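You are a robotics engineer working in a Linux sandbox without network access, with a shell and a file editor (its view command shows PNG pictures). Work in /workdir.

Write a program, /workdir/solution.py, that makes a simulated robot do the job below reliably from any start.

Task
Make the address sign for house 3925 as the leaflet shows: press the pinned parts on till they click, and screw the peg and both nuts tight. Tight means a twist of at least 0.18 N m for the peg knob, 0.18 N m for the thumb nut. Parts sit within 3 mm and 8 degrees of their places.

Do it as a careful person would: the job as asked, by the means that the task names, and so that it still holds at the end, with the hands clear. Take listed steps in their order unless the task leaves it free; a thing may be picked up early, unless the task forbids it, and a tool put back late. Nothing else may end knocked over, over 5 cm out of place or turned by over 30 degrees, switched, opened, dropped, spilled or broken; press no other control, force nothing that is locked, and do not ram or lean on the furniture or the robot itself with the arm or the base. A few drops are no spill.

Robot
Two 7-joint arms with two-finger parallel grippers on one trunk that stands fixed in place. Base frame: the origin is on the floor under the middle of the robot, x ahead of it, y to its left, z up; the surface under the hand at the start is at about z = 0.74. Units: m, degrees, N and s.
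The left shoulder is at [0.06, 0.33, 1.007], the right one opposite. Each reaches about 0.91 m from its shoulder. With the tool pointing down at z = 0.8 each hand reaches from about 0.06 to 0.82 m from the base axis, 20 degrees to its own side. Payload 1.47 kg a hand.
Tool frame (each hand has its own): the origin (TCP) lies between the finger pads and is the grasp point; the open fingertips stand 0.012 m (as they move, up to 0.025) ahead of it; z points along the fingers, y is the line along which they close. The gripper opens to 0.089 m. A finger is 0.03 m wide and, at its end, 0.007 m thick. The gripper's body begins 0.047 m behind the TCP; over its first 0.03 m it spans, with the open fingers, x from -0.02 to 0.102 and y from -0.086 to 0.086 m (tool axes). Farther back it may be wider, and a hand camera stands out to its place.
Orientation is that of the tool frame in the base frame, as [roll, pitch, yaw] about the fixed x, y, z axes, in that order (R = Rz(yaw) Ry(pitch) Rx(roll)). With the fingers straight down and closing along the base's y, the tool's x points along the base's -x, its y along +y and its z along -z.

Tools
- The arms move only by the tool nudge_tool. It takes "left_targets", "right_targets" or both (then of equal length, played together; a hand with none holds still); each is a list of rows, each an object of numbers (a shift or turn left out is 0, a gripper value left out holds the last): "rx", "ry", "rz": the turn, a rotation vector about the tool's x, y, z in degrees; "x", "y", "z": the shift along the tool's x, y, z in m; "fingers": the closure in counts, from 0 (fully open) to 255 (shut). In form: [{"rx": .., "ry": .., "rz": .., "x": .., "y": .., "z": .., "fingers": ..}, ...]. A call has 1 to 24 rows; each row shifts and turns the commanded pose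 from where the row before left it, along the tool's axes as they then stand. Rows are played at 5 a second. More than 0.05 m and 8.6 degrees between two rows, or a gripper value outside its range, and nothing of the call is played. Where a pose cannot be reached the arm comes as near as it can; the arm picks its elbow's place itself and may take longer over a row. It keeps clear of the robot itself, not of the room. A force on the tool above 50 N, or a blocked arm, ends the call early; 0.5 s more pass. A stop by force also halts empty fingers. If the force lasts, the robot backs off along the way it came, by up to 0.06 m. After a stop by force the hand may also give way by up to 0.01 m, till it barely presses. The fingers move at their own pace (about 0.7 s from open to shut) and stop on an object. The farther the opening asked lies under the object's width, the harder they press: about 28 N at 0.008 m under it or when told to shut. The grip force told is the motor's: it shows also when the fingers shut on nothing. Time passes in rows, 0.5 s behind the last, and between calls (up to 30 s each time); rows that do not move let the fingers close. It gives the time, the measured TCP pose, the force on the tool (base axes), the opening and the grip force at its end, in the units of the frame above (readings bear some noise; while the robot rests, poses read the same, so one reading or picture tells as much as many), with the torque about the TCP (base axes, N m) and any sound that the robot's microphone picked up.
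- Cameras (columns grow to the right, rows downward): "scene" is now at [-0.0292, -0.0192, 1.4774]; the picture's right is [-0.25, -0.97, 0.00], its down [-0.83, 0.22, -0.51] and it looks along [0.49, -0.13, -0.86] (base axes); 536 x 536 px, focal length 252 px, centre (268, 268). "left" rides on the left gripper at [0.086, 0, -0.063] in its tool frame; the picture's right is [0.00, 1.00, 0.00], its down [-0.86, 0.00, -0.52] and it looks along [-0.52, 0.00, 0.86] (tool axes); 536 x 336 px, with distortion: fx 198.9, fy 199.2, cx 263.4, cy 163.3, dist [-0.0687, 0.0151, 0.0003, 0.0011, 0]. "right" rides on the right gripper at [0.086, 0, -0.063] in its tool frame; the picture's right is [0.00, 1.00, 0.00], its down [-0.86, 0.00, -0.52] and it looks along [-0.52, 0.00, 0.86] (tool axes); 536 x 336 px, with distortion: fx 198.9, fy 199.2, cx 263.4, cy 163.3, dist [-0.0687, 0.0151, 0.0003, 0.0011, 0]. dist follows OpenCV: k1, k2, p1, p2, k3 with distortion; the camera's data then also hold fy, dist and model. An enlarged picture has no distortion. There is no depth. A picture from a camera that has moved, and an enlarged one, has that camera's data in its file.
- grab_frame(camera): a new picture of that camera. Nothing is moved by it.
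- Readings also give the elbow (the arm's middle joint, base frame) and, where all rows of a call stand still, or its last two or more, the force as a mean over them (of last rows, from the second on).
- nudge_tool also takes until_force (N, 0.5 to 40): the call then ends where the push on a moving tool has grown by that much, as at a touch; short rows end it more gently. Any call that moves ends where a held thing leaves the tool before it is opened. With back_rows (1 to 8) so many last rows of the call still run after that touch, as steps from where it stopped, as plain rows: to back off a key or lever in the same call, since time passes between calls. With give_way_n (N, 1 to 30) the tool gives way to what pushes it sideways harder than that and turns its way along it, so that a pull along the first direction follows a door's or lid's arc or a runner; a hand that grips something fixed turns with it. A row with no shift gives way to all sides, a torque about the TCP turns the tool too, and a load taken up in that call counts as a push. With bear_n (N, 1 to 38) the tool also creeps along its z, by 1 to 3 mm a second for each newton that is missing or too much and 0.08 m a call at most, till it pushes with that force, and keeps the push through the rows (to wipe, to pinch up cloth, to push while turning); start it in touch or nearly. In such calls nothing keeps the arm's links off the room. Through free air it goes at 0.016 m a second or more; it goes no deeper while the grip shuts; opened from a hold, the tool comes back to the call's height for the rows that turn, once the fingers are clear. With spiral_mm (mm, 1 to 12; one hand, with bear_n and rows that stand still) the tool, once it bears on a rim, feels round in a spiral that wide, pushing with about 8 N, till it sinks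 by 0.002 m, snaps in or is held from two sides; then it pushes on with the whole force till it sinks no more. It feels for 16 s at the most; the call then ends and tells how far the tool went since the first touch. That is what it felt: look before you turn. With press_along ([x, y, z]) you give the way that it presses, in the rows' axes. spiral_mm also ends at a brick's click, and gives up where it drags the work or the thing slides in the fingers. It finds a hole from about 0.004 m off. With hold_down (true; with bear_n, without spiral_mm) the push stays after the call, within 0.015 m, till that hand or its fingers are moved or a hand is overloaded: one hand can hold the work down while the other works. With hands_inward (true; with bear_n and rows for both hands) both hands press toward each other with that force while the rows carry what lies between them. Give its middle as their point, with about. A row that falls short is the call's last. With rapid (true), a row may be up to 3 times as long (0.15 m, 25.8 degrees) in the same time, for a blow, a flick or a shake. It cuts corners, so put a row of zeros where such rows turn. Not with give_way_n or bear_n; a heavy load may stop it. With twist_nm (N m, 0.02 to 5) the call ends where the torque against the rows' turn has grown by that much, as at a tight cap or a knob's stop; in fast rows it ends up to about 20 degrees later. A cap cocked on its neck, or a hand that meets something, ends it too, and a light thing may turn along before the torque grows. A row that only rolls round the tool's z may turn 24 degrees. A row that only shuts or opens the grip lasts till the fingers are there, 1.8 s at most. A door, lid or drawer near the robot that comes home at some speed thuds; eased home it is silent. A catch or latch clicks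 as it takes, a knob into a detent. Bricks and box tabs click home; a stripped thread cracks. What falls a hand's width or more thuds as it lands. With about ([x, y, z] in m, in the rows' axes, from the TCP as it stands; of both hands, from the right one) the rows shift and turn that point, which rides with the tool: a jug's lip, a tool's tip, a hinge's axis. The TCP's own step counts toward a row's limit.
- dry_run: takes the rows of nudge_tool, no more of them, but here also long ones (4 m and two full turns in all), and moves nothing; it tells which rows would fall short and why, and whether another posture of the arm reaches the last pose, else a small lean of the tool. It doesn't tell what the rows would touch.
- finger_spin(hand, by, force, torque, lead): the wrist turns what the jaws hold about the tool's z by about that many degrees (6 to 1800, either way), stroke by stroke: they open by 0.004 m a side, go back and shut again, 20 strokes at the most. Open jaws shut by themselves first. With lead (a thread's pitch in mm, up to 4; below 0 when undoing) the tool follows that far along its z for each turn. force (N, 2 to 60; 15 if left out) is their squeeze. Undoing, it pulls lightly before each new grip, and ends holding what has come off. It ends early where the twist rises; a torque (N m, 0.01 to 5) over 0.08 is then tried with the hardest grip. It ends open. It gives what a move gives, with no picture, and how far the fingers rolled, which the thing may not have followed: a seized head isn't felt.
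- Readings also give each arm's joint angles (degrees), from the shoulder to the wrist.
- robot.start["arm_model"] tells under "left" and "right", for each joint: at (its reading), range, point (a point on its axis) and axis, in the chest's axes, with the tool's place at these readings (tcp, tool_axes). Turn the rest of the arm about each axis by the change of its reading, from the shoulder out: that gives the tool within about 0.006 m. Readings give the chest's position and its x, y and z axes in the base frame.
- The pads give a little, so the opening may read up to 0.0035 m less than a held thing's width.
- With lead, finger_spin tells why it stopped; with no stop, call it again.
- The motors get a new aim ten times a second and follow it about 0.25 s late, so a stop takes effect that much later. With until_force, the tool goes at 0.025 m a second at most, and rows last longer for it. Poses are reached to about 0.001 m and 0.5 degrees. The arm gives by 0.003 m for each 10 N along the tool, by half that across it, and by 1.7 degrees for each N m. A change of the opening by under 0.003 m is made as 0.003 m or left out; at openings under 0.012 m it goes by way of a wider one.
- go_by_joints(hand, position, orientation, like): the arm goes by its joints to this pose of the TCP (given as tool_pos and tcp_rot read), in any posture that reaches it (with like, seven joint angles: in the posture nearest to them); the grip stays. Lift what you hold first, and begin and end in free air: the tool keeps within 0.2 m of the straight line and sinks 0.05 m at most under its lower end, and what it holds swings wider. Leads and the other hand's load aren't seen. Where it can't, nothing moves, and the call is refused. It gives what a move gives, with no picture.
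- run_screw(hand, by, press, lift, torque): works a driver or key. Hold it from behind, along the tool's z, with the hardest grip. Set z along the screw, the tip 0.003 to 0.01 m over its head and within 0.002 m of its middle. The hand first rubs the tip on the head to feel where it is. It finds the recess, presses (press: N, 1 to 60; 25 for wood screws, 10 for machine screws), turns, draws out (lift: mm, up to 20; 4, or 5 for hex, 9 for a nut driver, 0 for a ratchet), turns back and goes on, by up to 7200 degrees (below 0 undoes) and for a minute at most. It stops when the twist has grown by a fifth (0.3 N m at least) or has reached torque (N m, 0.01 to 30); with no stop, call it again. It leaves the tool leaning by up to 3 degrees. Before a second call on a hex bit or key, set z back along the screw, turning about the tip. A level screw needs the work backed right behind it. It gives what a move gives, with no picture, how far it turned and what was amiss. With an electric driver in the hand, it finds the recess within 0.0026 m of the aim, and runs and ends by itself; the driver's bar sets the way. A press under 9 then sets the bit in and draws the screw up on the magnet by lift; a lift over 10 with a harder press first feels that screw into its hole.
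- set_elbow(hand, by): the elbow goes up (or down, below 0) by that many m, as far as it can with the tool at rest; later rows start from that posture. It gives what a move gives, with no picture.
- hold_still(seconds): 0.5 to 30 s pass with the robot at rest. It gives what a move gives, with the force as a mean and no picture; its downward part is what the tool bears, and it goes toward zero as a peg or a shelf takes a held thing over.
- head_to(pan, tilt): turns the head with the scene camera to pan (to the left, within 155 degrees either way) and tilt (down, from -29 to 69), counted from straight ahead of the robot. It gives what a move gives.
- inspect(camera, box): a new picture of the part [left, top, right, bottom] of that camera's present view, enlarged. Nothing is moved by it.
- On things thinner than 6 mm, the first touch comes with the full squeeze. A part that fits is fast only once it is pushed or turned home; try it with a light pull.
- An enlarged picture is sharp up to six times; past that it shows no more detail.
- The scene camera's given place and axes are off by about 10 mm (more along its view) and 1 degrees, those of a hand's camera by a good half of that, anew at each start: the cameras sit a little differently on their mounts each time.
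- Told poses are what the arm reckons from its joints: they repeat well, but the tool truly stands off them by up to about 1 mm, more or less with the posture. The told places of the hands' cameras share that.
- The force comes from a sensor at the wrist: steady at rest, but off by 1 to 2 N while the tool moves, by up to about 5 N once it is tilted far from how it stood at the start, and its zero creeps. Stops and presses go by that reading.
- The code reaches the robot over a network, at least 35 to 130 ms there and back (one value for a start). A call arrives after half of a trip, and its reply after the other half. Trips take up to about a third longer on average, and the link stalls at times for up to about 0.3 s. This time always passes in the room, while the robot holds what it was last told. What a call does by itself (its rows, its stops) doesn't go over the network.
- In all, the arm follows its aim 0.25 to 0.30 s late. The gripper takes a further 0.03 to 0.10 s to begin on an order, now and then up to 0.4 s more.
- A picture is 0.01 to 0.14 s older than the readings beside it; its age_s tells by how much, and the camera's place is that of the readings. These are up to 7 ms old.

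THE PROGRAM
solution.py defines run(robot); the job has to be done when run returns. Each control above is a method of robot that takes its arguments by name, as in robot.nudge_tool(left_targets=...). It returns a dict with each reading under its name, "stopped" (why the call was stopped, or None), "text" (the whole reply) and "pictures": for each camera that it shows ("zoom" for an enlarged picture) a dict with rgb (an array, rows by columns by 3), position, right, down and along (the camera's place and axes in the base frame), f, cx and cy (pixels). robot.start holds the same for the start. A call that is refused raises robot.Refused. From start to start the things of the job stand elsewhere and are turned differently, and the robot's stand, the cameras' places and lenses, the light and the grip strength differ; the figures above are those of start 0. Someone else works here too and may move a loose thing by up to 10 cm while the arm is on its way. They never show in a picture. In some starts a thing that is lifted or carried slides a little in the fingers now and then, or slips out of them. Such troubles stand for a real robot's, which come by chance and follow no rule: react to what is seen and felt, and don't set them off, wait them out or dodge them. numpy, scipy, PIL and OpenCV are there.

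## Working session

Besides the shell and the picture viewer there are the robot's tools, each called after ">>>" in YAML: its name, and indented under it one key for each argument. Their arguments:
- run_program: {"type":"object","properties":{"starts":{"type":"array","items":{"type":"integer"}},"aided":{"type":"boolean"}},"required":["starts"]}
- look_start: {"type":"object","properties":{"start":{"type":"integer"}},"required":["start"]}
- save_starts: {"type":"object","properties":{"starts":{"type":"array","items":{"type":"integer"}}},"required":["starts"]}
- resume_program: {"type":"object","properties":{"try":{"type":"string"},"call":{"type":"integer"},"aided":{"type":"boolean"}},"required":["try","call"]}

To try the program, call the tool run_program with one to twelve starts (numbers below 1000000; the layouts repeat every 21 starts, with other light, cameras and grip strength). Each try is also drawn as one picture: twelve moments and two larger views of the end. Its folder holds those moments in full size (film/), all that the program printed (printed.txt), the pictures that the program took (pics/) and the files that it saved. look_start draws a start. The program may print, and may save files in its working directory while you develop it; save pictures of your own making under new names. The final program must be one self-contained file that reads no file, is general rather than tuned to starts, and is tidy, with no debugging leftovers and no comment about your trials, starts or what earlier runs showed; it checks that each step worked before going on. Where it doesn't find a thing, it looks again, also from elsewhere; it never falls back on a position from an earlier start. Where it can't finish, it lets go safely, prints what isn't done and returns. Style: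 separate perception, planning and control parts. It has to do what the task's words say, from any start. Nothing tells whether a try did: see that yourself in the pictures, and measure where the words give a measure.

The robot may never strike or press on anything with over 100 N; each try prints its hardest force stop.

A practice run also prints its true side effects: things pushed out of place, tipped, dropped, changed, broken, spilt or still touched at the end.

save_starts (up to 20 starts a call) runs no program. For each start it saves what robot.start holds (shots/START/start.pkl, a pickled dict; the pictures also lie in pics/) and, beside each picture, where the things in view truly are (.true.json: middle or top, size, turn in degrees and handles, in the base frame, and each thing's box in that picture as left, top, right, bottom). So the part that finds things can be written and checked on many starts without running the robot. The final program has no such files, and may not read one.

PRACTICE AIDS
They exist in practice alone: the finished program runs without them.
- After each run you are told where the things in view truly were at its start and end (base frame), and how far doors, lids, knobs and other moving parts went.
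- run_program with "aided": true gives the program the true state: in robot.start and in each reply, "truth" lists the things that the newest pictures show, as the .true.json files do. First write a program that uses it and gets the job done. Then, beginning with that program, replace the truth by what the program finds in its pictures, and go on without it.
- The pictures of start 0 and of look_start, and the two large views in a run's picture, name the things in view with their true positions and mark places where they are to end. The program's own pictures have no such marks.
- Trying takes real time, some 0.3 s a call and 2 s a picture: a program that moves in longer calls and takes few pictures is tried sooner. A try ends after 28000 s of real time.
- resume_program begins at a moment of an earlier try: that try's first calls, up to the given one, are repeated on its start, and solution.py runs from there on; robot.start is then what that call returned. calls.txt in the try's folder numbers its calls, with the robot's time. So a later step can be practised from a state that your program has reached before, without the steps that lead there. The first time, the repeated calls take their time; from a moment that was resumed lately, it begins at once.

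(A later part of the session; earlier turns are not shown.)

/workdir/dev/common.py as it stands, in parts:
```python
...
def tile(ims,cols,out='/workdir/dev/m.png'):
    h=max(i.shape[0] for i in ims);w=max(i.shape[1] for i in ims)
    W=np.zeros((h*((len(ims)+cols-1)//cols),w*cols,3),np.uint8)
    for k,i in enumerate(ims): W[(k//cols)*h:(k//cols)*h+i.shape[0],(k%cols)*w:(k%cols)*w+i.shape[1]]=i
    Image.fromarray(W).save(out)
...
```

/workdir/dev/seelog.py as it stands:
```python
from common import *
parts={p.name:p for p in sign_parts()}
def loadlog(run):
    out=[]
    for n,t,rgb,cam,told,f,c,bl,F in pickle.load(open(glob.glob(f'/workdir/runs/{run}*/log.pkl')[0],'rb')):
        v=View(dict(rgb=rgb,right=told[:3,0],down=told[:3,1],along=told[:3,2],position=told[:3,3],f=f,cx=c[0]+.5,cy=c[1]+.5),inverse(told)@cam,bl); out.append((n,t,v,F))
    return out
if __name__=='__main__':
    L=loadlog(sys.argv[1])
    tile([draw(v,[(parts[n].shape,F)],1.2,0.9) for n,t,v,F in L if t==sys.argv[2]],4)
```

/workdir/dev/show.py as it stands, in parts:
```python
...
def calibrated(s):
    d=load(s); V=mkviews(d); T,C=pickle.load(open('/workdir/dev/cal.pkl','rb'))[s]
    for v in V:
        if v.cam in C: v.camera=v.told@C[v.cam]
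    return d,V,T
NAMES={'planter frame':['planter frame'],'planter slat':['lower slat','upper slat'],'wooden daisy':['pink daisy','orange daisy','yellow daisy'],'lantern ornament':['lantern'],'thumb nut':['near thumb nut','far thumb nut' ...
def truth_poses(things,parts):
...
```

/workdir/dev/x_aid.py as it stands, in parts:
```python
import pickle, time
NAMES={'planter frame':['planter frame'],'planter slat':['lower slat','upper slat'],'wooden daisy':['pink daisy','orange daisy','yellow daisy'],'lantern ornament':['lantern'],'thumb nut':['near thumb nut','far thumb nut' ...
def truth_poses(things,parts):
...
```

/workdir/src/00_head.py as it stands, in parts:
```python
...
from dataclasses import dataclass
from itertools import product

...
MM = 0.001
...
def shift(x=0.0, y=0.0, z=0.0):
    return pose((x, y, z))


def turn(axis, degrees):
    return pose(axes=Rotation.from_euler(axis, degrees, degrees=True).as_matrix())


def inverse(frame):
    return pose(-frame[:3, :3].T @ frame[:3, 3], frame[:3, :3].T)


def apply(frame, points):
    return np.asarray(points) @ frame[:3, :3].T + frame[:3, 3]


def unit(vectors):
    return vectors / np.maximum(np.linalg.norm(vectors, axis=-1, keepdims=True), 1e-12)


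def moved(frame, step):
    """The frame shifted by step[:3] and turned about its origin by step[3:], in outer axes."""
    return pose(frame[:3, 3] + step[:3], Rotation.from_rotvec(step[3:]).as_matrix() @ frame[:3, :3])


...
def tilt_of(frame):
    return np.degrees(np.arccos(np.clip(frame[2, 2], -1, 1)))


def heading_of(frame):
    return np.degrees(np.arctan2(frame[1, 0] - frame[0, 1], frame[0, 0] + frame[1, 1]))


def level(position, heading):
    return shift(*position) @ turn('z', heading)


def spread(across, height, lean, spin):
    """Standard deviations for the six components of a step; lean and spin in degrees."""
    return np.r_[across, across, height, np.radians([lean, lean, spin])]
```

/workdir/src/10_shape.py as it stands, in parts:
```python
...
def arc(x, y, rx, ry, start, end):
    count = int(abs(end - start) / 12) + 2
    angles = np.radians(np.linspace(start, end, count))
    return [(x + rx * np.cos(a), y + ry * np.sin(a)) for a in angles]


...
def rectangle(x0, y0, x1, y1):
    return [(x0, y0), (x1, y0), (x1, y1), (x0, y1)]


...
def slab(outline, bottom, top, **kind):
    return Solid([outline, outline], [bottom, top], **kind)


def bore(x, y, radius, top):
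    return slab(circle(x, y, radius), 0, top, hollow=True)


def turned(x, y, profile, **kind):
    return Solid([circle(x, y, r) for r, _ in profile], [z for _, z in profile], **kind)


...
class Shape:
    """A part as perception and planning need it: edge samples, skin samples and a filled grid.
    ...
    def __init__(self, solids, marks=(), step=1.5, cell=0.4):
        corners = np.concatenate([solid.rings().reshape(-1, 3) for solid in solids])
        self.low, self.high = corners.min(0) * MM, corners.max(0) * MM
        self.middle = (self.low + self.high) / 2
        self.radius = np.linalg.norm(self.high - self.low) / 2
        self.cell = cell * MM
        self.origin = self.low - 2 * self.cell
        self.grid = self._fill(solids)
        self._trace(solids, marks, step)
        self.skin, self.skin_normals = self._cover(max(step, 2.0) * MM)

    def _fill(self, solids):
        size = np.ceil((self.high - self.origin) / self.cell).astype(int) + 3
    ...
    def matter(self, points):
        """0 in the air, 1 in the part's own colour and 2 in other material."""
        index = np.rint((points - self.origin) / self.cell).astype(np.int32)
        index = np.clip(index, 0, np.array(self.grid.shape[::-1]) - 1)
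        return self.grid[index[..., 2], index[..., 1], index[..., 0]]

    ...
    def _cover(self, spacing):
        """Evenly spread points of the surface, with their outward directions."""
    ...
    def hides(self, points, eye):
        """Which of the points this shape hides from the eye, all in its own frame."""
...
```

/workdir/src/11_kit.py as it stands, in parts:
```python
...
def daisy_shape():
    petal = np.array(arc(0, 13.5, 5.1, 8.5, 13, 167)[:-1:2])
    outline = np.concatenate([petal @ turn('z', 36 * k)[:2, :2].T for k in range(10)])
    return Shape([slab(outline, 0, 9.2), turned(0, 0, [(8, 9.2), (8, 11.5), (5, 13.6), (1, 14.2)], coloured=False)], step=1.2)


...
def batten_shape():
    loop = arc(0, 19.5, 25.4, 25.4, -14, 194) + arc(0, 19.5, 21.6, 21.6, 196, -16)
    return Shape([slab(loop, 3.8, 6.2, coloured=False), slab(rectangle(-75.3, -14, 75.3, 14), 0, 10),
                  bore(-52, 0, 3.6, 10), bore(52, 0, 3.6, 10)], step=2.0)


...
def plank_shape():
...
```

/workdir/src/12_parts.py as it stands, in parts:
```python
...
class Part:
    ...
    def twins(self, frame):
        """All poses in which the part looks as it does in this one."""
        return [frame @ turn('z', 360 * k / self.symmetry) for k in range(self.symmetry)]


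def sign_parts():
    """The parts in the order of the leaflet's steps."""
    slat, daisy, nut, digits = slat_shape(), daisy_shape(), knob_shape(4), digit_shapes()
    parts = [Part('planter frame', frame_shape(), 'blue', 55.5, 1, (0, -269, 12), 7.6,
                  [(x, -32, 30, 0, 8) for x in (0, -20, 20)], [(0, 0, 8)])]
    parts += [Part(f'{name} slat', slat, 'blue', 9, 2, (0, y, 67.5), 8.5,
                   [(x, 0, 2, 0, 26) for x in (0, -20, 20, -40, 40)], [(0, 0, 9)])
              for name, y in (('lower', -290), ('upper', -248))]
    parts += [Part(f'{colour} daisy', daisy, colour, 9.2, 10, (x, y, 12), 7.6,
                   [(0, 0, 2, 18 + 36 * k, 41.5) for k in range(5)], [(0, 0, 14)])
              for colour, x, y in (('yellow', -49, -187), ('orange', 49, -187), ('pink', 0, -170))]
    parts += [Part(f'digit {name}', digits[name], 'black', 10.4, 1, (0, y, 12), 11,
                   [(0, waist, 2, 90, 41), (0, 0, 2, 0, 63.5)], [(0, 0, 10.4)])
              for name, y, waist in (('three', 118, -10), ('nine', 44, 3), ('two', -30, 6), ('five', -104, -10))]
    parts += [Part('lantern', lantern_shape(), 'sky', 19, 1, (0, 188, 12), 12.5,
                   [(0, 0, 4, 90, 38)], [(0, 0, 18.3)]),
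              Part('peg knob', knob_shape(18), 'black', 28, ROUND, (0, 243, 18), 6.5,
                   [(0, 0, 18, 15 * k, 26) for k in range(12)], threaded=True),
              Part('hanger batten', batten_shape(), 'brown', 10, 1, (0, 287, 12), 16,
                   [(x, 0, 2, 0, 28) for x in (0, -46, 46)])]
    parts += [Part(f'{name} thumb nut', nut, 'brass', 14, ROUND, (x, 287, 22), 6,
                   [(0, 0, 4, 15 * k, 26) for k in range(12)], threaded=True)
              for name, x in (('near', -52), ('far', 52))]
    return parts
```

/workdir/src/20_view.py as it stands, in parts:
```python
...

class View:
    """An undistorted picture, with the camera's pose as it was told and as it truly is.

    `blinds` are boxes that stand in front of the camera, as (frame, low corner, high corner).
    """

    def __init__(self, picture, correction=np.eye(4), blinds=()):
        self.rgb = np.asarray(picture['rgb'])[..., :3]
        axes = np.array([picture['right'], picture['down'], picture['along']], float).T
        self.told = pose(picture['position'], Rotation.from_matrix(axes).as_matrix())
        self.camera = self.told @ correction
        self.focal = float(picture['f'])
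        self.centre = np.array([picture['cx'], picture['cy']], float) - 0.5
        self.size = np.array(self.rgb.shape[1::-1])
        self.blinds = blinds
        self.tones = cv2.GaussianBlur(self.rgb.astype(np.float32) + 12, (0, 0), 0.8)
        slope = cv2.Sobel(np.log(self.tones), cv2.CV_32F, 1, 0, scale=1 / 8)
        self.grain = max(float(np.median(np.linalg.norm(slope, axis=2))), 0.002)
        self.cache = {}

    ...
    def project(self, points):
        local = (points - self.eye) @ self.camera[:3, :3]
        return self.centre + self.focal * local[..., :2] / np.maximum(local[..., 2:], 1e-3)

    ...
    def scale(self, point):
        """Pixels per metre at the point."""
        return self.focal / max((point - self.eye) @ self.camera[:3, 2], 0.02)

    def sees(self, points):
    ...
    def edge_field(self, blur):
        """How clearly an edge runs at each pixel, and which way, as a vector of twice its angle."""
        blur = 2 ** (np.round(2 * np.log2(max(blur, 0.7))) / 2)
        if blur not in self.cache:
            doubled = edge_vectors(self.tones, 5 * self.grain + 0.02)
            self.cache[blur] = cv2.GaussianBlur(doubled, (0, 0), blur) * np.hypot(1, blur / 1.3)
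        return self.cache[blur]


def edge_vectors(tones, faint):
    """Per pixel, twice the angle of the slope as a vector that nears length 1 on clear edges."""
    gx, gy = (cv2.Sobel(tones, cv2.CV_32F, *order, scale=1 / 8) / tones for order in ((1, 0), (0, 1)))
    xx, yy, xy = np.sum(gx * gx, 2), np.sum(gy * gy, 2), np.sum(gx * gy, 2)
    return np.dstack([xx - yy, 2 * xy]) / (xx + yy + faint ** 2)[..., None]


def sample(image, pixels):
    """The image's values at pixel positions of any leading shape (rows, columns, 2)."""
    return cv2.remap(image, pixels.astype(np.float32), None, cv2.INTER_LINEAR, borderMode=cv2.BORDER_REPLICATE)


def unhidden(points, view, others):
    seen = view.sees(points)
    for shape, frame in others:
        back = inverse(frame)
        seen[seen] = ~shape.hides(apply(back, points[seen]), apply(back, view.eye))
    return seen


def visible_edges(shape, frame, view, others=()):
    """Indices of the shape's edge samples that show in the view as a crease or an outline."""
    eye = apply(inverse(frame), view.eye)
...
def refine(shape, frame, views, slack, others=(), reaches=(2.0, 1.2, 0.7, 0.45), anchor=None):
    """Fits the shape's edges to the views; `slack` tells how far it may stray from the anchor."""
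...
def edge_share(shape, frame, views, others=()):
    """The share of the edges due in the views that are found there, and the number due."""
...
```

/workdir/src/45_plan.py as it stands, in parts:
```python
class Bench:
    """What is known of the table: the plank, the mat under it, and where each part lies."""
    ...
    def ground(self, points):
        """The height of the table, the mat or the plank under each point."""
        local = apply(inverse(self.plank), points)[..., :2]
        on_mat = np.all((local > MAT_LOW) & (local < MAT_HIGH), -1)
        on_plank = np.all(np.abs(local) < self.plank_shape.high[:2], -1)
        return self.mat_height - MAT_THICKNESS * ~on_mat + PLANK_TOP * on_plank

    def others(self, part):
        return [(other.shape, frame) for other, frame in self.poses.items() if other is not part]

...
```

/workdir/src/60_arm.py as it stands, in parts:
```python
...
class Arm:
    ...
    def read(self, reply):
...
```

View /workdir/dev/m.png

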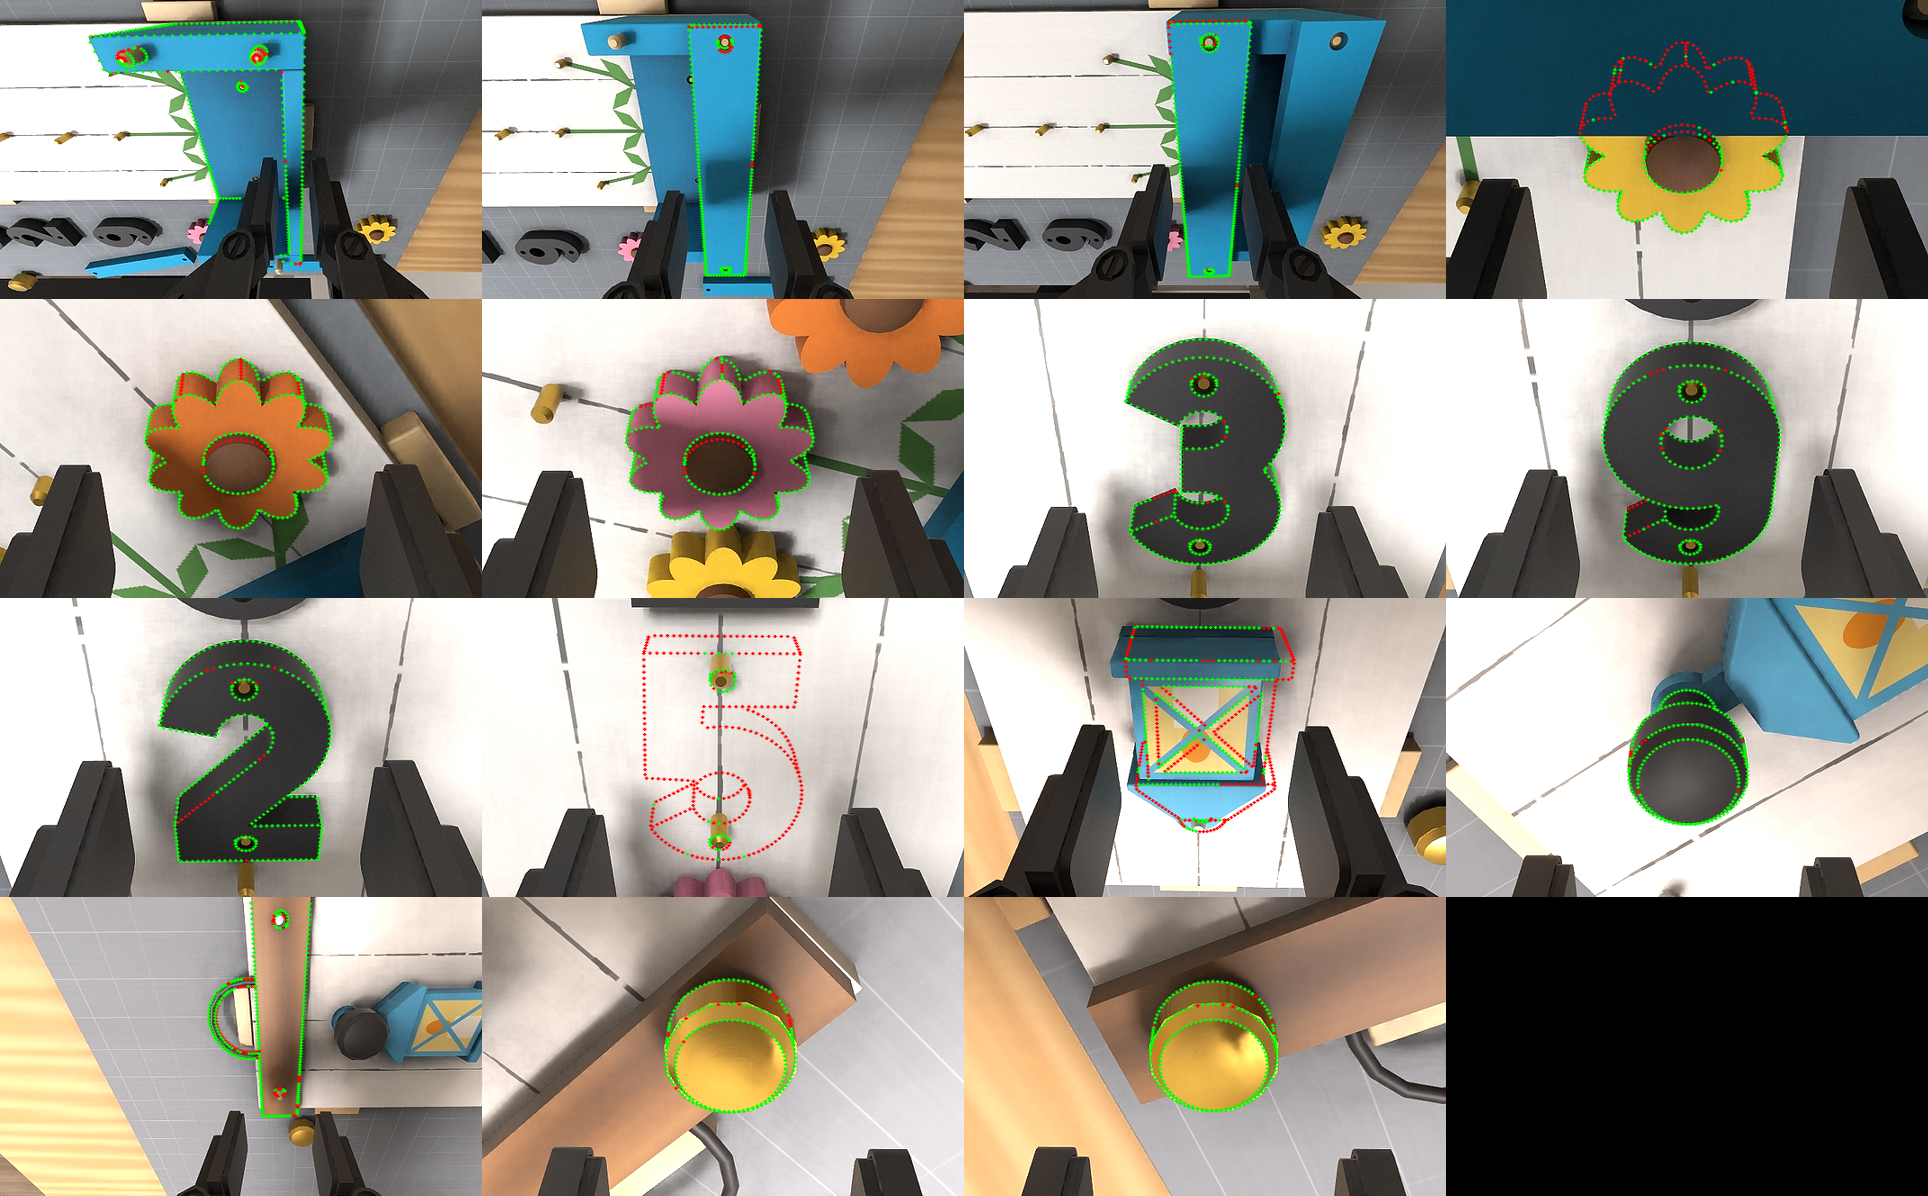

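```bash
cd /workdir; python3 - <<'E'
s=open('src/11_kit.py').read()
s=s.replace('10.4','11')
open('src/11_kit.py','w').write(s)
s=open('src/12_parts.py').read()
s=s.replace('10.4','11')
open('src/12_parts.py','w').write(s)
E
cd dev; cat > t11.py <<'E'
from seelog import *
L=loadlog('013')
def opt(mk,base,names,steps=(-1,-.5,.5,1)):
    data=[(v,F) for n,t,v,F in L if n in names and t in('pre','held')]
    def sc(p):
        S=mk(**p); return np.mean([edge_share(S,refine(S,F,[v],spread(.002,.002,1,3),reaches=(1.2,.6)),[v])[0] for v,F in data])
    b=sc(base); print(b)
    for it in range(3):
        for k in base:
            for d in steps:
                p=dict(base); p[k]+=d; e=sc(p)
                if e>b+.002: b,base=e,p
    print(b,base)
def bat(cy,ro,ri,z0,z1,hx,hr,th):
    loop = arc(0, cy, ro, ro, -19, 199) + arc(0, cy, ri, ri, 202, -22)
    return Shape([slab(loop, z0, z1, coloured=False), slab(rectangle(-75.5, -14, 75.5, 14), 0, th), bore(-hx, 0, hr, th), bore(hx, 0, hr, th)], step=2.0)
opt(bat,dict(cy=21.5,ro=25.4,ri=21.6,z0=3.8,z1=6.2,hx=52,hr=3.6,th=10),['hanger batten'])
def dai(th,b,c,rx,ry):
    petal = np.array(arc(0, c, rx, ry, 13, 167)[:-1:2])
    outline = np.concatenate([petal @ turn('z', 36 * k)[:2, :2].T for k in range(10)])
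    return Shape([slab(outline, 0, th), turned(0, 0, [(8, th), (8, b), (5, 13.6), (1, 14.2)], coloured=False)], step=1.2)
opt(dai,dict(th=9.2,b=11.5,c=13.5,rx=5.1,ry=8.5),['orange daisy','pink daisy'],(-.6,-.3,.3,.6))
E
python3 t11.py
```

```text
0.6581516864144681
0.7782860078650109 {'cy': 20.0, 'ro': 24.4, 'ri': 22.1, 'z0': 2.8, 'z1': 6.2, 'hx': 52, 'hr': 3.6, 'th': 9}
0.8298071374362019
0.8574208888463131 {'th': 9.2, 'b': 11.5, 'c': 14.100000000000001, 'rx': 5.1, 'ry': 8.2}
```

```bash
cd /workdir; python3 - <<'E'
s=open('src/11_kit.py').read()
s=s.replace("arc(0, 19.5, 25.4, 25.4, -14, 194) + arc(0, 19.5, 21.6, 21.6, 196, -16)","arc(0, 20, 24.7, 24.7, -16, 196) + arc(0, 20, 21.9, 21.9, 198, -18)").replace("slab(loop, 3.8, 6.2","slab(loop, 3.8, 6.6").replace("arc(0, 13.5, 5.1, 8.5, 13, 167)","arc(0, 13.9, 5.1, 8.3, 13, 167)")
open('src/11_kit.py','w').write(s)
s=open('src/20_view.py').read()
s=s.replace('''    `blinds` are boxes that stand in front of the camera, as (frame, low corner, high corner).
    """

    def __init__(self, picture, correction=np.eye(4), blinds=()):''','''    `blinds` are boxes that stand in front of the camera, as (frame, low corner, high corner),
    and `grey` holds the hues in which this camera shows the mat.
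    """

    def __init__(self, picture, correction=np.eye(4), blinds=(), grey=np.zeros(3)):''')
s=s.replace("        self.blinds = blinds\n","        self.blinds, self.grey = blinds, grey\n")
s=s.replace('''        return self.cache[blur]

''','''        return self.cache[blur]

    def likeness(self, colour):
        """How well each pixel fits the colour, from 0 to 1. Shade may fade a colour."""
        if colour not in self.cache:
            red, blue, light = np.moveaxis(hues(cv2.GaussianBlur(self.tones, (0, 0), 0.8)) - self.grey, -1, 0)
            if colour == 'black':
                tinge = np.hypot(red - 0.04, blue + 0.03) / np.interp(light, [-0.6, -0.1], [0.09, 0.03])
                fit = np.exp(-0.5 * tinge ** 2) * np.interp(light, [-0.5, -0.05, 0.25], [1, 0.6, 0])
            elif colour == 'white':
                fit = np.interp(np.hypot(red, blue), [0.15, 0.3], [1, 0]) * np.interp(light, [0, 0.4], [0, 1])
            else:
                hue, (faded, full), width = COLOURS[colour]
                depth = np.clip((red * hue[0] + blue * hue[1]) / np.dot(hue, hue), faded, full)
                fit = np.exp(-0.5 * ((red - depth * hue[0]) ** 2 + (blue - depth * hue[1]) ** 2) / width ** 2)
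            self.cache[colour] = fit.astype(np.float32)
        return self.cache[colour]


def hues(tones):
    """Red over green, blue over green and lightness, as logarithms."""
    red, green, blue = np.moveaxis(np.log(tones), -1, 0)
    return np.stack([red - green, blue - green, (red + green + blue) / 3], -1)

''')
s=s.replace('''class View:''','''# Each colour as (red and blue against the mat's grey, range of its depth, tolerance).
COLOURS = {'blue': ((-1.0, 0.2), (0.62, 1.3), 0.12), 'sky': ((-0.46, 0.13), (0.55, 1.25), 0.08),
           'pink': ((0.48, 0.1), (0.7, 1.3), 0.1), 'orange': ((0.55, -0.64), (0.75, 1.25), 0.09),
           'yellow': ((0.23, -1.03), (0.7, 1.3), 0.09), 'brass': ((0.22, -0.72), (0.8, 1.3), 0.1),
           'brown': ((0.22, -0.19), (0.8, 1.3), 0.05)}


class View:''')
open('src/20_view.py','w').write(s)
E
cat > src/24_find.py <<'E'
def mat_grey(views, plank):
    """The hues in which the views show the mat."""
    spots = np.stack(np.meshgrid(np.arange(-0.24, -0.09, 0.01), np.arange(-0.4, 0.4, 0.01), [0]), -1)
    spots = apply(plank, spots.reshape(-1, 3))
    tones = [sample(view.tones, view.project(spots)[None])[0][view.sees(spots)] for view in views]
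    return np.median(hues(np.concatenate(tones)), 0)


def stencil(shape, face, heading, cell):
    """The shape from above as a filter for charts: the edges of its face, and its colour."""
    half = int((np.linalg.norm(shape.skin[:, :2], axis=1).max() + 7 * MM) / cell)
    size = 2 * half + 1
    frame = turn('z', heading)
    on_face = shape.sharp & (np.abs(shape.edges[:, 2] - face) < 1.3 * MM) & (np.abs(shape.ways[:, 2]) < 0.5)
    x, y, _ = apply(frame, shape.ways[on_face]).T
    columns, rows = np.rint(apply(frame, shape.edges[on_face])[:, :2] / cell + half).astype(int).T
    edges = np.zeros((size, size, 2))
    np.add.at(edges, (rows, columns), np.c_[y * y - x * x, -2 * x * y] / len(x))
    steps = np.arange(-half, half + 1) * cell
    spots = apply(inverse(frame), np.stack(np.meshgrid(steps, steps, [face - 2 * MM, 5 * MM]), -1))
    inside = (shape.matter(spots) == 1).any(2).astype(np.uint8)
    halo = cv2.dilate(inside, np.ones((3, 3)), iterations=max(round(6 * MM / cell), 1)) - inside
    return np.dstack([edges, inside / inside.sum() - halo / halo.sum()]).astype(np.float32)


def chart(views, colour, spots):
    """The views' edges and their likeness to the colour on a level grid, at half its fineness."""
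    total, count = 0, 0
    for view in views:
        pixels = view.project(spots)
        seen = view.sees(spots[::2, ::2]).astype(np.float32)[..., None]
        edges = edge_vectors(sample(view.tones, pixels), 4 * view.grain + 0.02)
        layers = np.dstack([1.6 * cv2.GaussianBlur(edges, (0, 0), 1.2), sample(view.likeness(colour), pixels)])
        total, count = total + layers[::2, ::2] * seen, count + seen
    return total / np.maximum(count, 1)


def sweep(shape, colour, face, headings, views, area, height, cell=2 * MM):
    """Yields level poses at that height within the area (low, high), the likeliest first."""
    xs, ys = (np.arange(low - shape.radius, high + shape.radius, cell / 2) for low, high in zip(*area))
    layers = chart(views, colour, np.stack(np.meshgrid(xs, ys, [height + face]), -1)[:, :, 0])
    scores = []
    for heading in headings:
        pattern = stencil(shape, face, heading, cell)
        padded = cv2.copyMakeBorder(layers, *[len(pattern) // 2] * 4, cv2.BORDER_CONSTANT)
        scores.append(cv2.matchTemplate(padded, pattern, cv2.TM_CCORR))
    scores, xs, ys = np.array(scores), xs[::2], ys[::2]
    while scores.max() > 0.1:
        k, row, column = np.unravel_index(scores.argmax(), scores.shape)
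        yield level((xs[column], ys[row], height), headings[k])
        alike = np.abs((headings - headings[k] + 180) % 360 - 180) < 100
        near = np.hypot(xs - xs[column], ys[:, None] - ys[row]) < 0.6 * shape.radius
        scores[np.ix_(alike, near.any(1), near.any(0))] = 0


def visible_skin(shape, frame, view, others, count=160):
    """Some points of the shape's own colour that the view shows, and the area of each in it."""
    eye = apply(inverse(frame), view.eye)
    facing = np.sum(unit(eye - shape.skin) * shape.skin_normals, 1)
    index = np.flatnonzero((facing > 0) & shape.skin_coloured)
    share = min(count / len(index), 1)
    index = np.random.default_rng(0).choice(index, int(share * len(index)), replace=False)
    index = index[~shape.hides(shape.skin[index] + 2 * shape.cell * shape.skin_normals[index], eye)]
    index = index[unhidden(apply(frame, shape.skin[index]), view, others)]
    return shape.skin[index], facing[index] / share / np.sum(shape.skin_normals[:, 2] > 0)


def agreement(part, frame, steps, views, others, blur):
    """How well the part explains the views after each of the steps, taken about its middle."""
    shape, total = part.shape, np.zeros(len(steps))
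    turns = Rotation.from_rotvec(steps[:, 3:]).as_matrix() @ frame[:3, :3]
    middles = apply(frame, shape.middle) + steps[:, :3]

    def pixels(view, points):
        return view.project((points - shape.middle) @ turns.transpose(0, 2, 1) + middles[:, None])

    for view in views:
        index = visible_edges(shape, frame, view, others)
        skin, areas = visible_skin(shape, frame, view, others)
        if len(index) < 20 or not len(skin):
            continue
        index = index[::len(index) // 120 + 1]
        ends = pixels(view, shape.edges[index])
        x, y = np.moveaxis(unit(pixels(view, shape.edges[index] + 0.1 * MM * shape.ways[index]) - ends), -1, 0)
        field = sample(view.edge_field(blur * view.scale(middles[0])), ends)
        total += np.mean(field[..., 0] * (y * y - x * x) - field[..., 1] * 2 * x * y, 1)
        total += 0.4 * (sample(view.likeness(part.colour), pixels(view, skin)) - 0.4) @ areas
    return total


def stepped(shape, frame, step):
    return moved(frame @ shift(*shape.middle), step) @ shift(*-shape.middle)


def home_in(part, frame, views, slack, others=()):
    """Searches round the pose, with ever narrower samples, for the pose that fits the views best."""
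    generator = np.random.default_rng(0)
    covariance = np.diag(slack ** 2)
    for blur in (2.0, 1.5, 1.2, 1.0, 0.7, 0.5):
        steps = generator.multivariate_normal(np.zeros(6), covariance, 160)
        best = steps[np.argsort(agreement(part, frame, steps, views, others, blur * MM))[-14:]]
        frame = stepped(part.shape, frame, best.mean(0))
        covariance = 0.25 * covariance + 0.6 * best.T @ best / len(best)
    return refine(part.shape, frame, views, slack, others, reaches=(1.2, 0.7, 0.45))


def confidence(part, frame, views, others=()):
    """How surely the views show the part in that pose, from 0 to 1."""
    likeness, area = 0, 0
    for view in views:
        skin, areas = visible_skin(part.shape, frame, view, others)
        if len(skin):
            likeness += sample(view.likeness(part.colour), view.project(apply(frame, skin))[None])[0] @ areas
            area += areas.sum()
    return edge_share(part.shape, frame, views, others)[0] * min(0.3 + 1.5 * likeness / max(area, 0.2), 1)


E
python3 - <<'E'
s=open('/workdir/src/10_shape.py').read()
s=s.replace("        self.skin, self.skin_normals = self._cover(max(step, 2.0) * MM)\n","        self.skin, self.skin_normals = self._cover(max(step, 2.0) * MM)\n        self.skin_coloured = self.matter(self.skin) == 1\n")
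open('/workdir/src/10_shape.py','w').write(s)
E
cd dev; python3 - <<'E'
s=open('show.py').read()
s=s.replace("    return d,V,T\n","""    for c in C:
        g=mat_grey([v for v in V if v.cam==c and v.tag=='survey'],T)
        for v in V:
            if v.cam==c: v.grey=g
    return d,V,T
""")
open('show.py','w').write(s)
E
cat > t12.py <<'E'
from show import *
ims=[]
for s in (2,5,8):
    d,V,T=calibrated(s); sv=[v for v in V if v.tag=='survey']
    for v in (sv[1],sv[2]):
        ims.append(v.rgb); ims.append((np.dstack([v.likeness('brass'),v.likeness('black'),v.likeness('sky')])*255).astype(np.uint8)); ims.append((np.dstack([v.likeness('brown'),v.likeness('yellow'),v.likeness('blue')])*255).astype(np.uint8))
tile(ims,3)
E
python3 t12.py
```

```text
(no output)
```

View /workdir/dev/m.png

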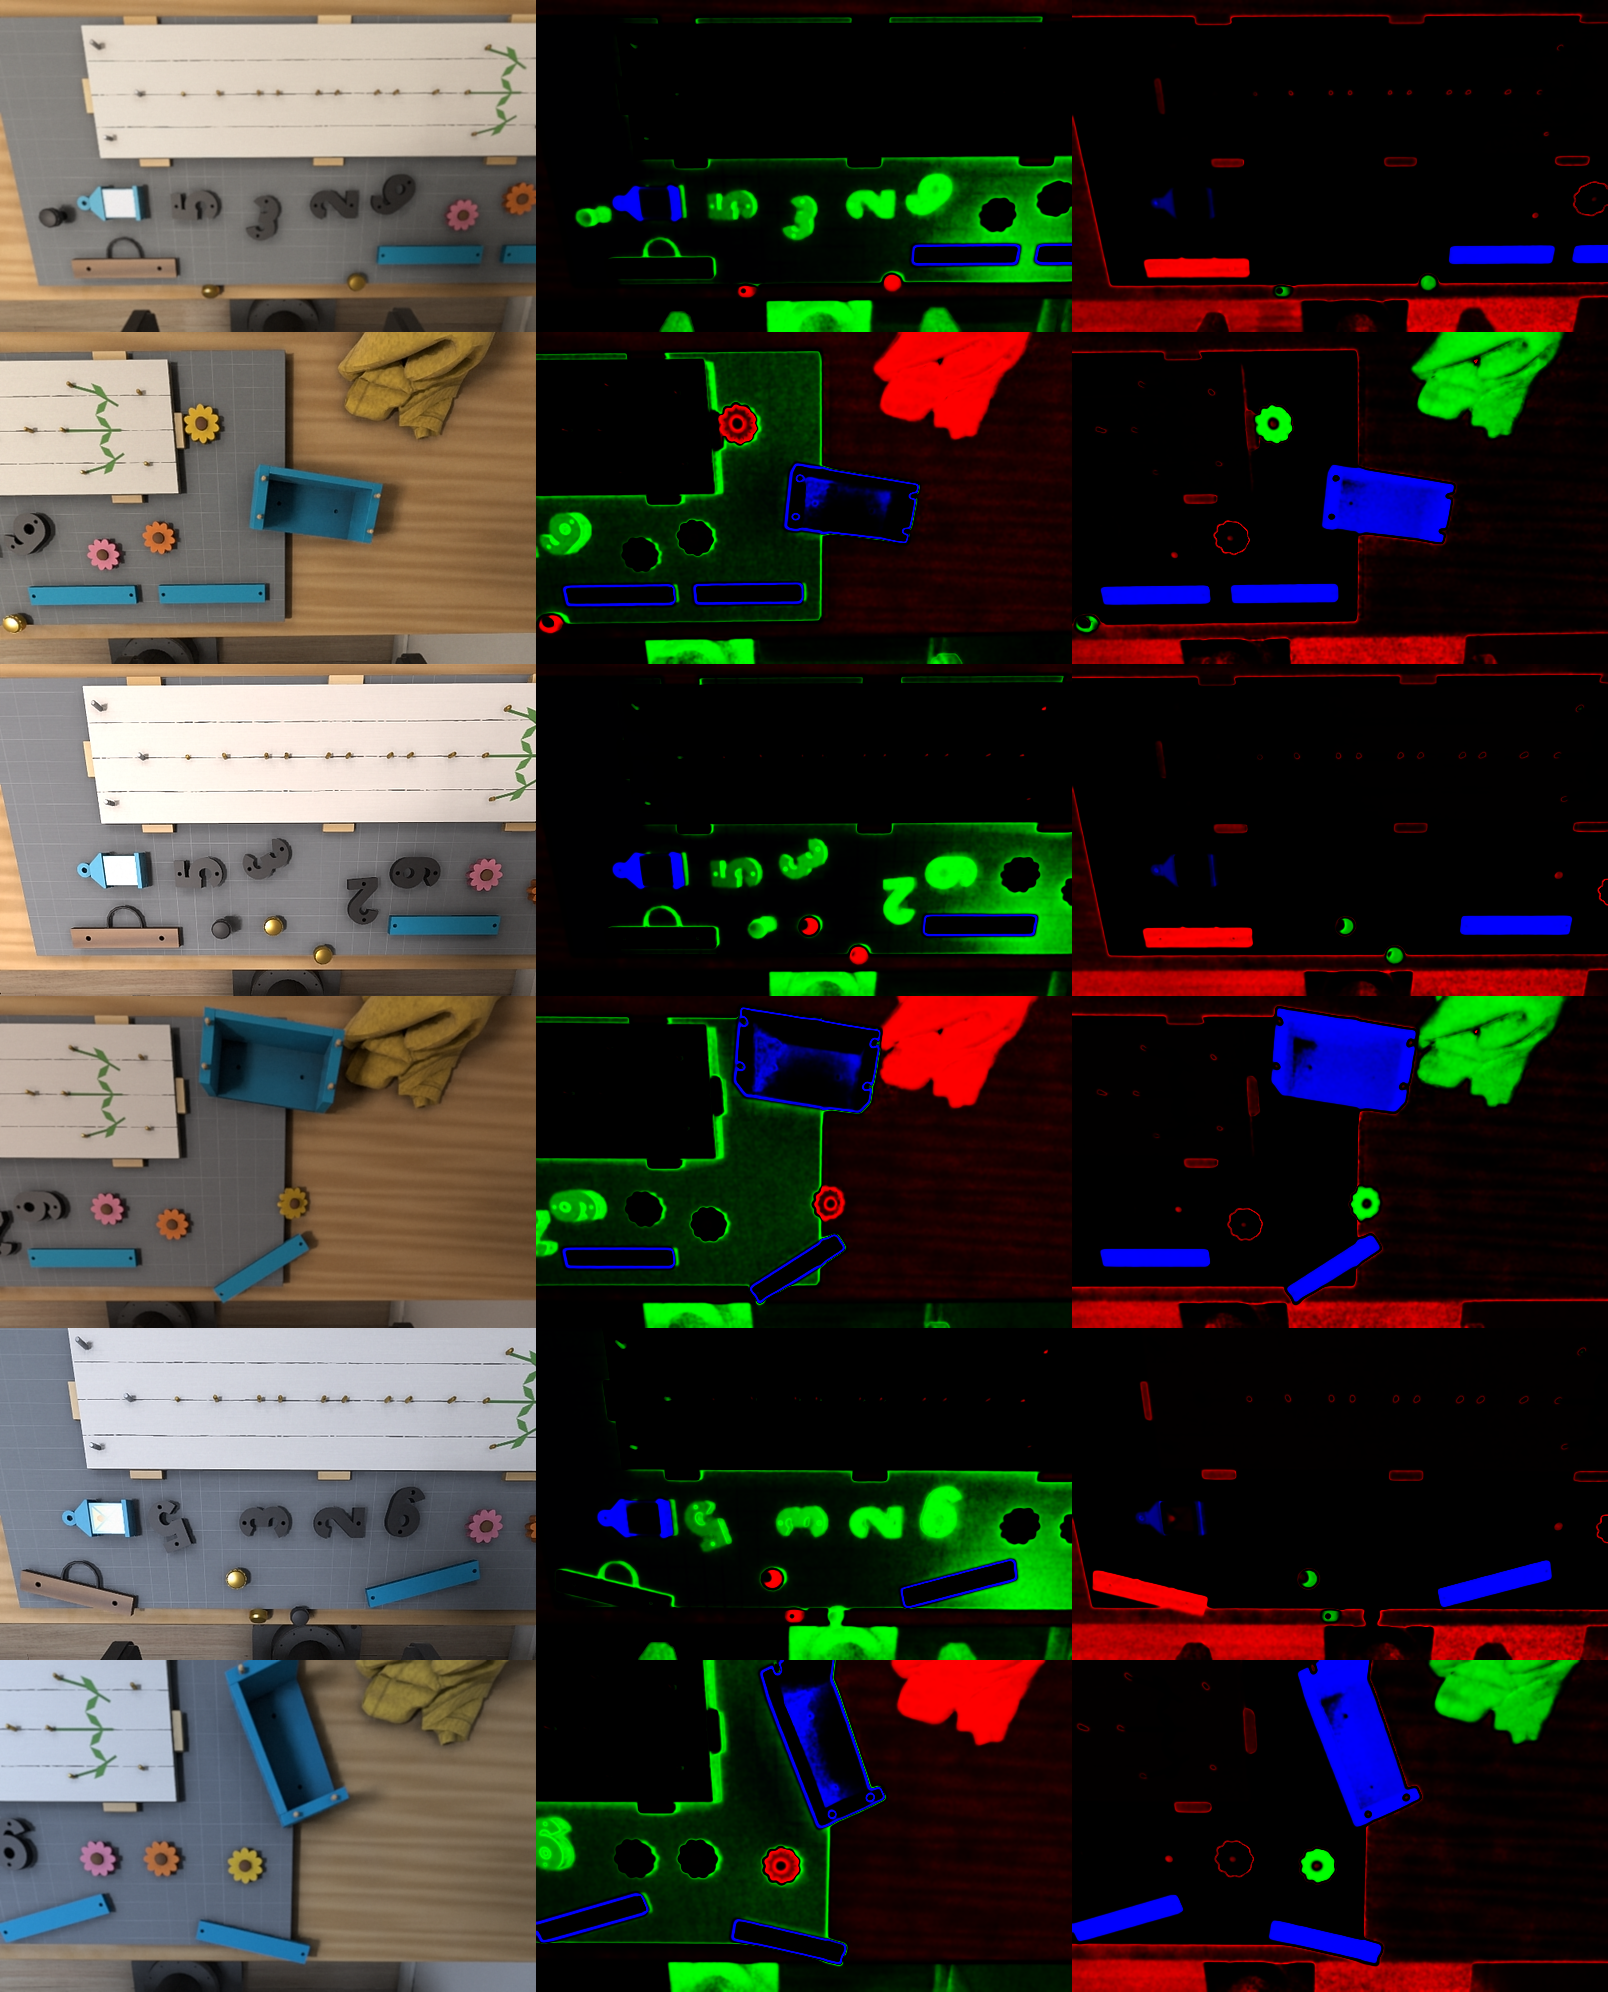

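```bash
cd /workdir; python3 - <<'E'
s=open('src/10_shape.py').read()
s=s.replace("        self.grid = self._fill(solids)\n","        self.grid = self._fill([*solids, *(slab(outline, 1, top, coloured=False) for outline, top in marks)])\n")
open('src/10_shape.py','w').write(s)
s=open('src/00_head.py').read()
s=s.replace("from itertools import product","from itertools import islice, product")
open('src/00_head.py','w').write(s)
E
cat > src/26_locate.py <<'E'
SURE = 0.6
LIKELY = 0.42


@dataclass
class Sighting:
    frame: np.ndarray
    confidence: float


def surest(sightings):
    return max(sightings, key=lambda sighting: sighting.confidence, default=Sighting(None, 0.0))


def showing(views, shape, frame):
    return [view for view in views if view.sees(apply(frame, shape.middle[None]))[0]]


def sight(part, guess, views, slack, others=()):
    """The part's best fit near the guess."""
    views = showing(views, part.shape, guess)
    if not views:
        return Sighting(guess, 0.0)
    frame = home_in(part, guess, views, slack, others)
    return Sighting(frame, confidence(part, frame, views, others))


def attitudes(part):
    """Turns that together come near to every way in which the part may lie."""
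    spins = np.arange(0, 360 / part.symmetry, 20)
    if part.shape.radius < 0.04:
        leans = [(0, 0), (180, 0)] + [(lean, way) for lean in range(22, 160, 22) for way in range(0, 360, 30)]
        return [turn('z', way) @ turn('x', lean) @ turn('z', spin) for (lean, way), spin in product(leans, spins)]
    sides = [turn('x', lean) for lean in (0, -15, 15, -90, 90, 180)] + [turn('y', lean) for lean in (-12, 12)]
    return [turn('z', heading) @ side for heading, side in product(range(0, 360, 20), sides)]


def sight_tumbled(part, middle, views, ground, others=()):
    """The part's best fit with its middle near that point, however it may be turned."""
    shape = part.shape
    views = [view for view in views if view.sees(middle[None])[0]]
    reach = 0.3 * shape.radius + 3 * MM
    steps = np.array([(x, y, z, 0, 0, 0) for x, y in product(np.linspace(-reach, reach, 7), repeat=2)
                      for z in (0, 6 * MM, 13 * MM)])
    lowest = ground(middle + steps[:, :3]).min()
    guesses = []
    for attitude in attitudes(part):
        height = lowest - apply(attitude, shape.skin - shape.middle)[:, 2].min()
        frame = shift(*middle[:2], height) @ attitude @ shift(*-shape.middle)
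        scores = agreement(part, frame, steps, views, others, reach / 4)
        guesses.append((scores.max(), stepped(shape, frame, steps[scores.argmax()])))
    guesses.sort(key=lambda guess: -guess[0])
    return surest(sight(part, frame, views, spread(reach / 5, 3 * MM, 8, 8), others) for _, frame in guesses[:8])


def search(part, views, area, ground, others, tumbled):
    """The part's best fit within the area, clear of the other parts."""
    def is_free(frame):
        points = apply(frame, part.shape.skin[::5] - 2 * MM * part.shape.skin_normals[::5])
        return all(np.mean(shape.matter(apply(inverse(other), points)) > 0) < 0.1 for shape, other in others)

    height = np.median(ground(np.linspace(np.r_[area[0], 0], np.r_[area[1], 0], 9)))
    headings = np.arange(0, 360 / part.symmetry, 6)
    guesses = islice(sweep(part.shape, part.colour, part.face * MM, headings, views, area, height), 14)
    sightings = []
    for guess in islice(filter(is_free, guesses), 3 if tumbled else 6):
        middle = apply(guess, part.shape.middle)
        if tumbled:
            sighting = sight_tumbled(part, middle, views, ground, others)
        else:
            guess[2, 3] = ground(middle)
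            sighting = sight(part, guess, views, spread(3 * MM, 3 * MM, 3, 4), others)
        if sighting.confidence > 0 and is_free(sighting.frame):
            sightings.append(sighting)
        if surest(sightings).confidence > SURE + 0.1:
            break
    return surest(sightings)


E
cd dev; cat > t13.py <<'E'
from show import *
parts=sign_parts(); P=plank_shape()
def err(p,F,TP):
    best=None
    for q,G in TP.items():
        if q.shape is p.shape and q.colour==p.colour:
            t=[t for t in d['truth'].values() if np.hypot(*(np.array(t['centre'][:2])-apply(G,q.shape.middle)[:2]))<1e-4][0]
            e=(apply(F,p.shape.middle)-t['centre'])*1000; a=min(abs(heading_of(inverse(G)@W)) for W in p.twins(F)) if p.symmetry<20 else 0
            if best is None or np.linalg.norm(e)<np.linalg.norm(best[0]): best=(e.round(1),round(a,1),round(tilt_of(F),1),t['tilt'])
    return best
if __name__=='__main__':
  for s in map(int,sys.argv[1:]):
    d,V,T=calibrated(s); sv=[v for v in V if v.tag=='survey']; TP=truth_poses(d['truth'].values(),parts); B=Bench(P,T)
    area=(T[:2,3]+[-.29,-.58],T[:2,3]+[.13,.5]); out=[]; t0=time.time()
    for p in parts:
        r=search(p,sv,area,B.ground,B.others(p),False); tag=''
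        if r.confidence<SURE:
            r2=search(p,sv,area,B.ground,B.others(p),True); tag='T(%.2f)'%r.confidence; r=surest([r,r2])
        if r.frame is None: print(s,p.name,'NONE'); continue
        B.poses[p]=r.frame; e=err(p,r.frame,TP); bad=np.linalg.norm(e[0])>3 or e[1]>5 or abs(e[2]-e[3])>6
        out.append('%.2f'%r.confidence)
        if bad or tag: print('  ',s,p.name,tag,'%.2f'%r.confidence,e,'BAD'*int(bad))
    print(s,' '.join(out),'%.0fs'%(time.time()-t0),flush=True)
E
export OMP_NUM_THREADS=1 OPENBLAS_NUM_THREADS=1; (python3 t13.py 0 1 2 3 4 5 > a.txt & python3 t13.py 6 7 8 11 13 18 > b.txt; wait); cat a.txt b.txt
```

```text
Still running in the background as job /tmp/bash_jobs.1000/4af694b00fff (pid 3082).
```

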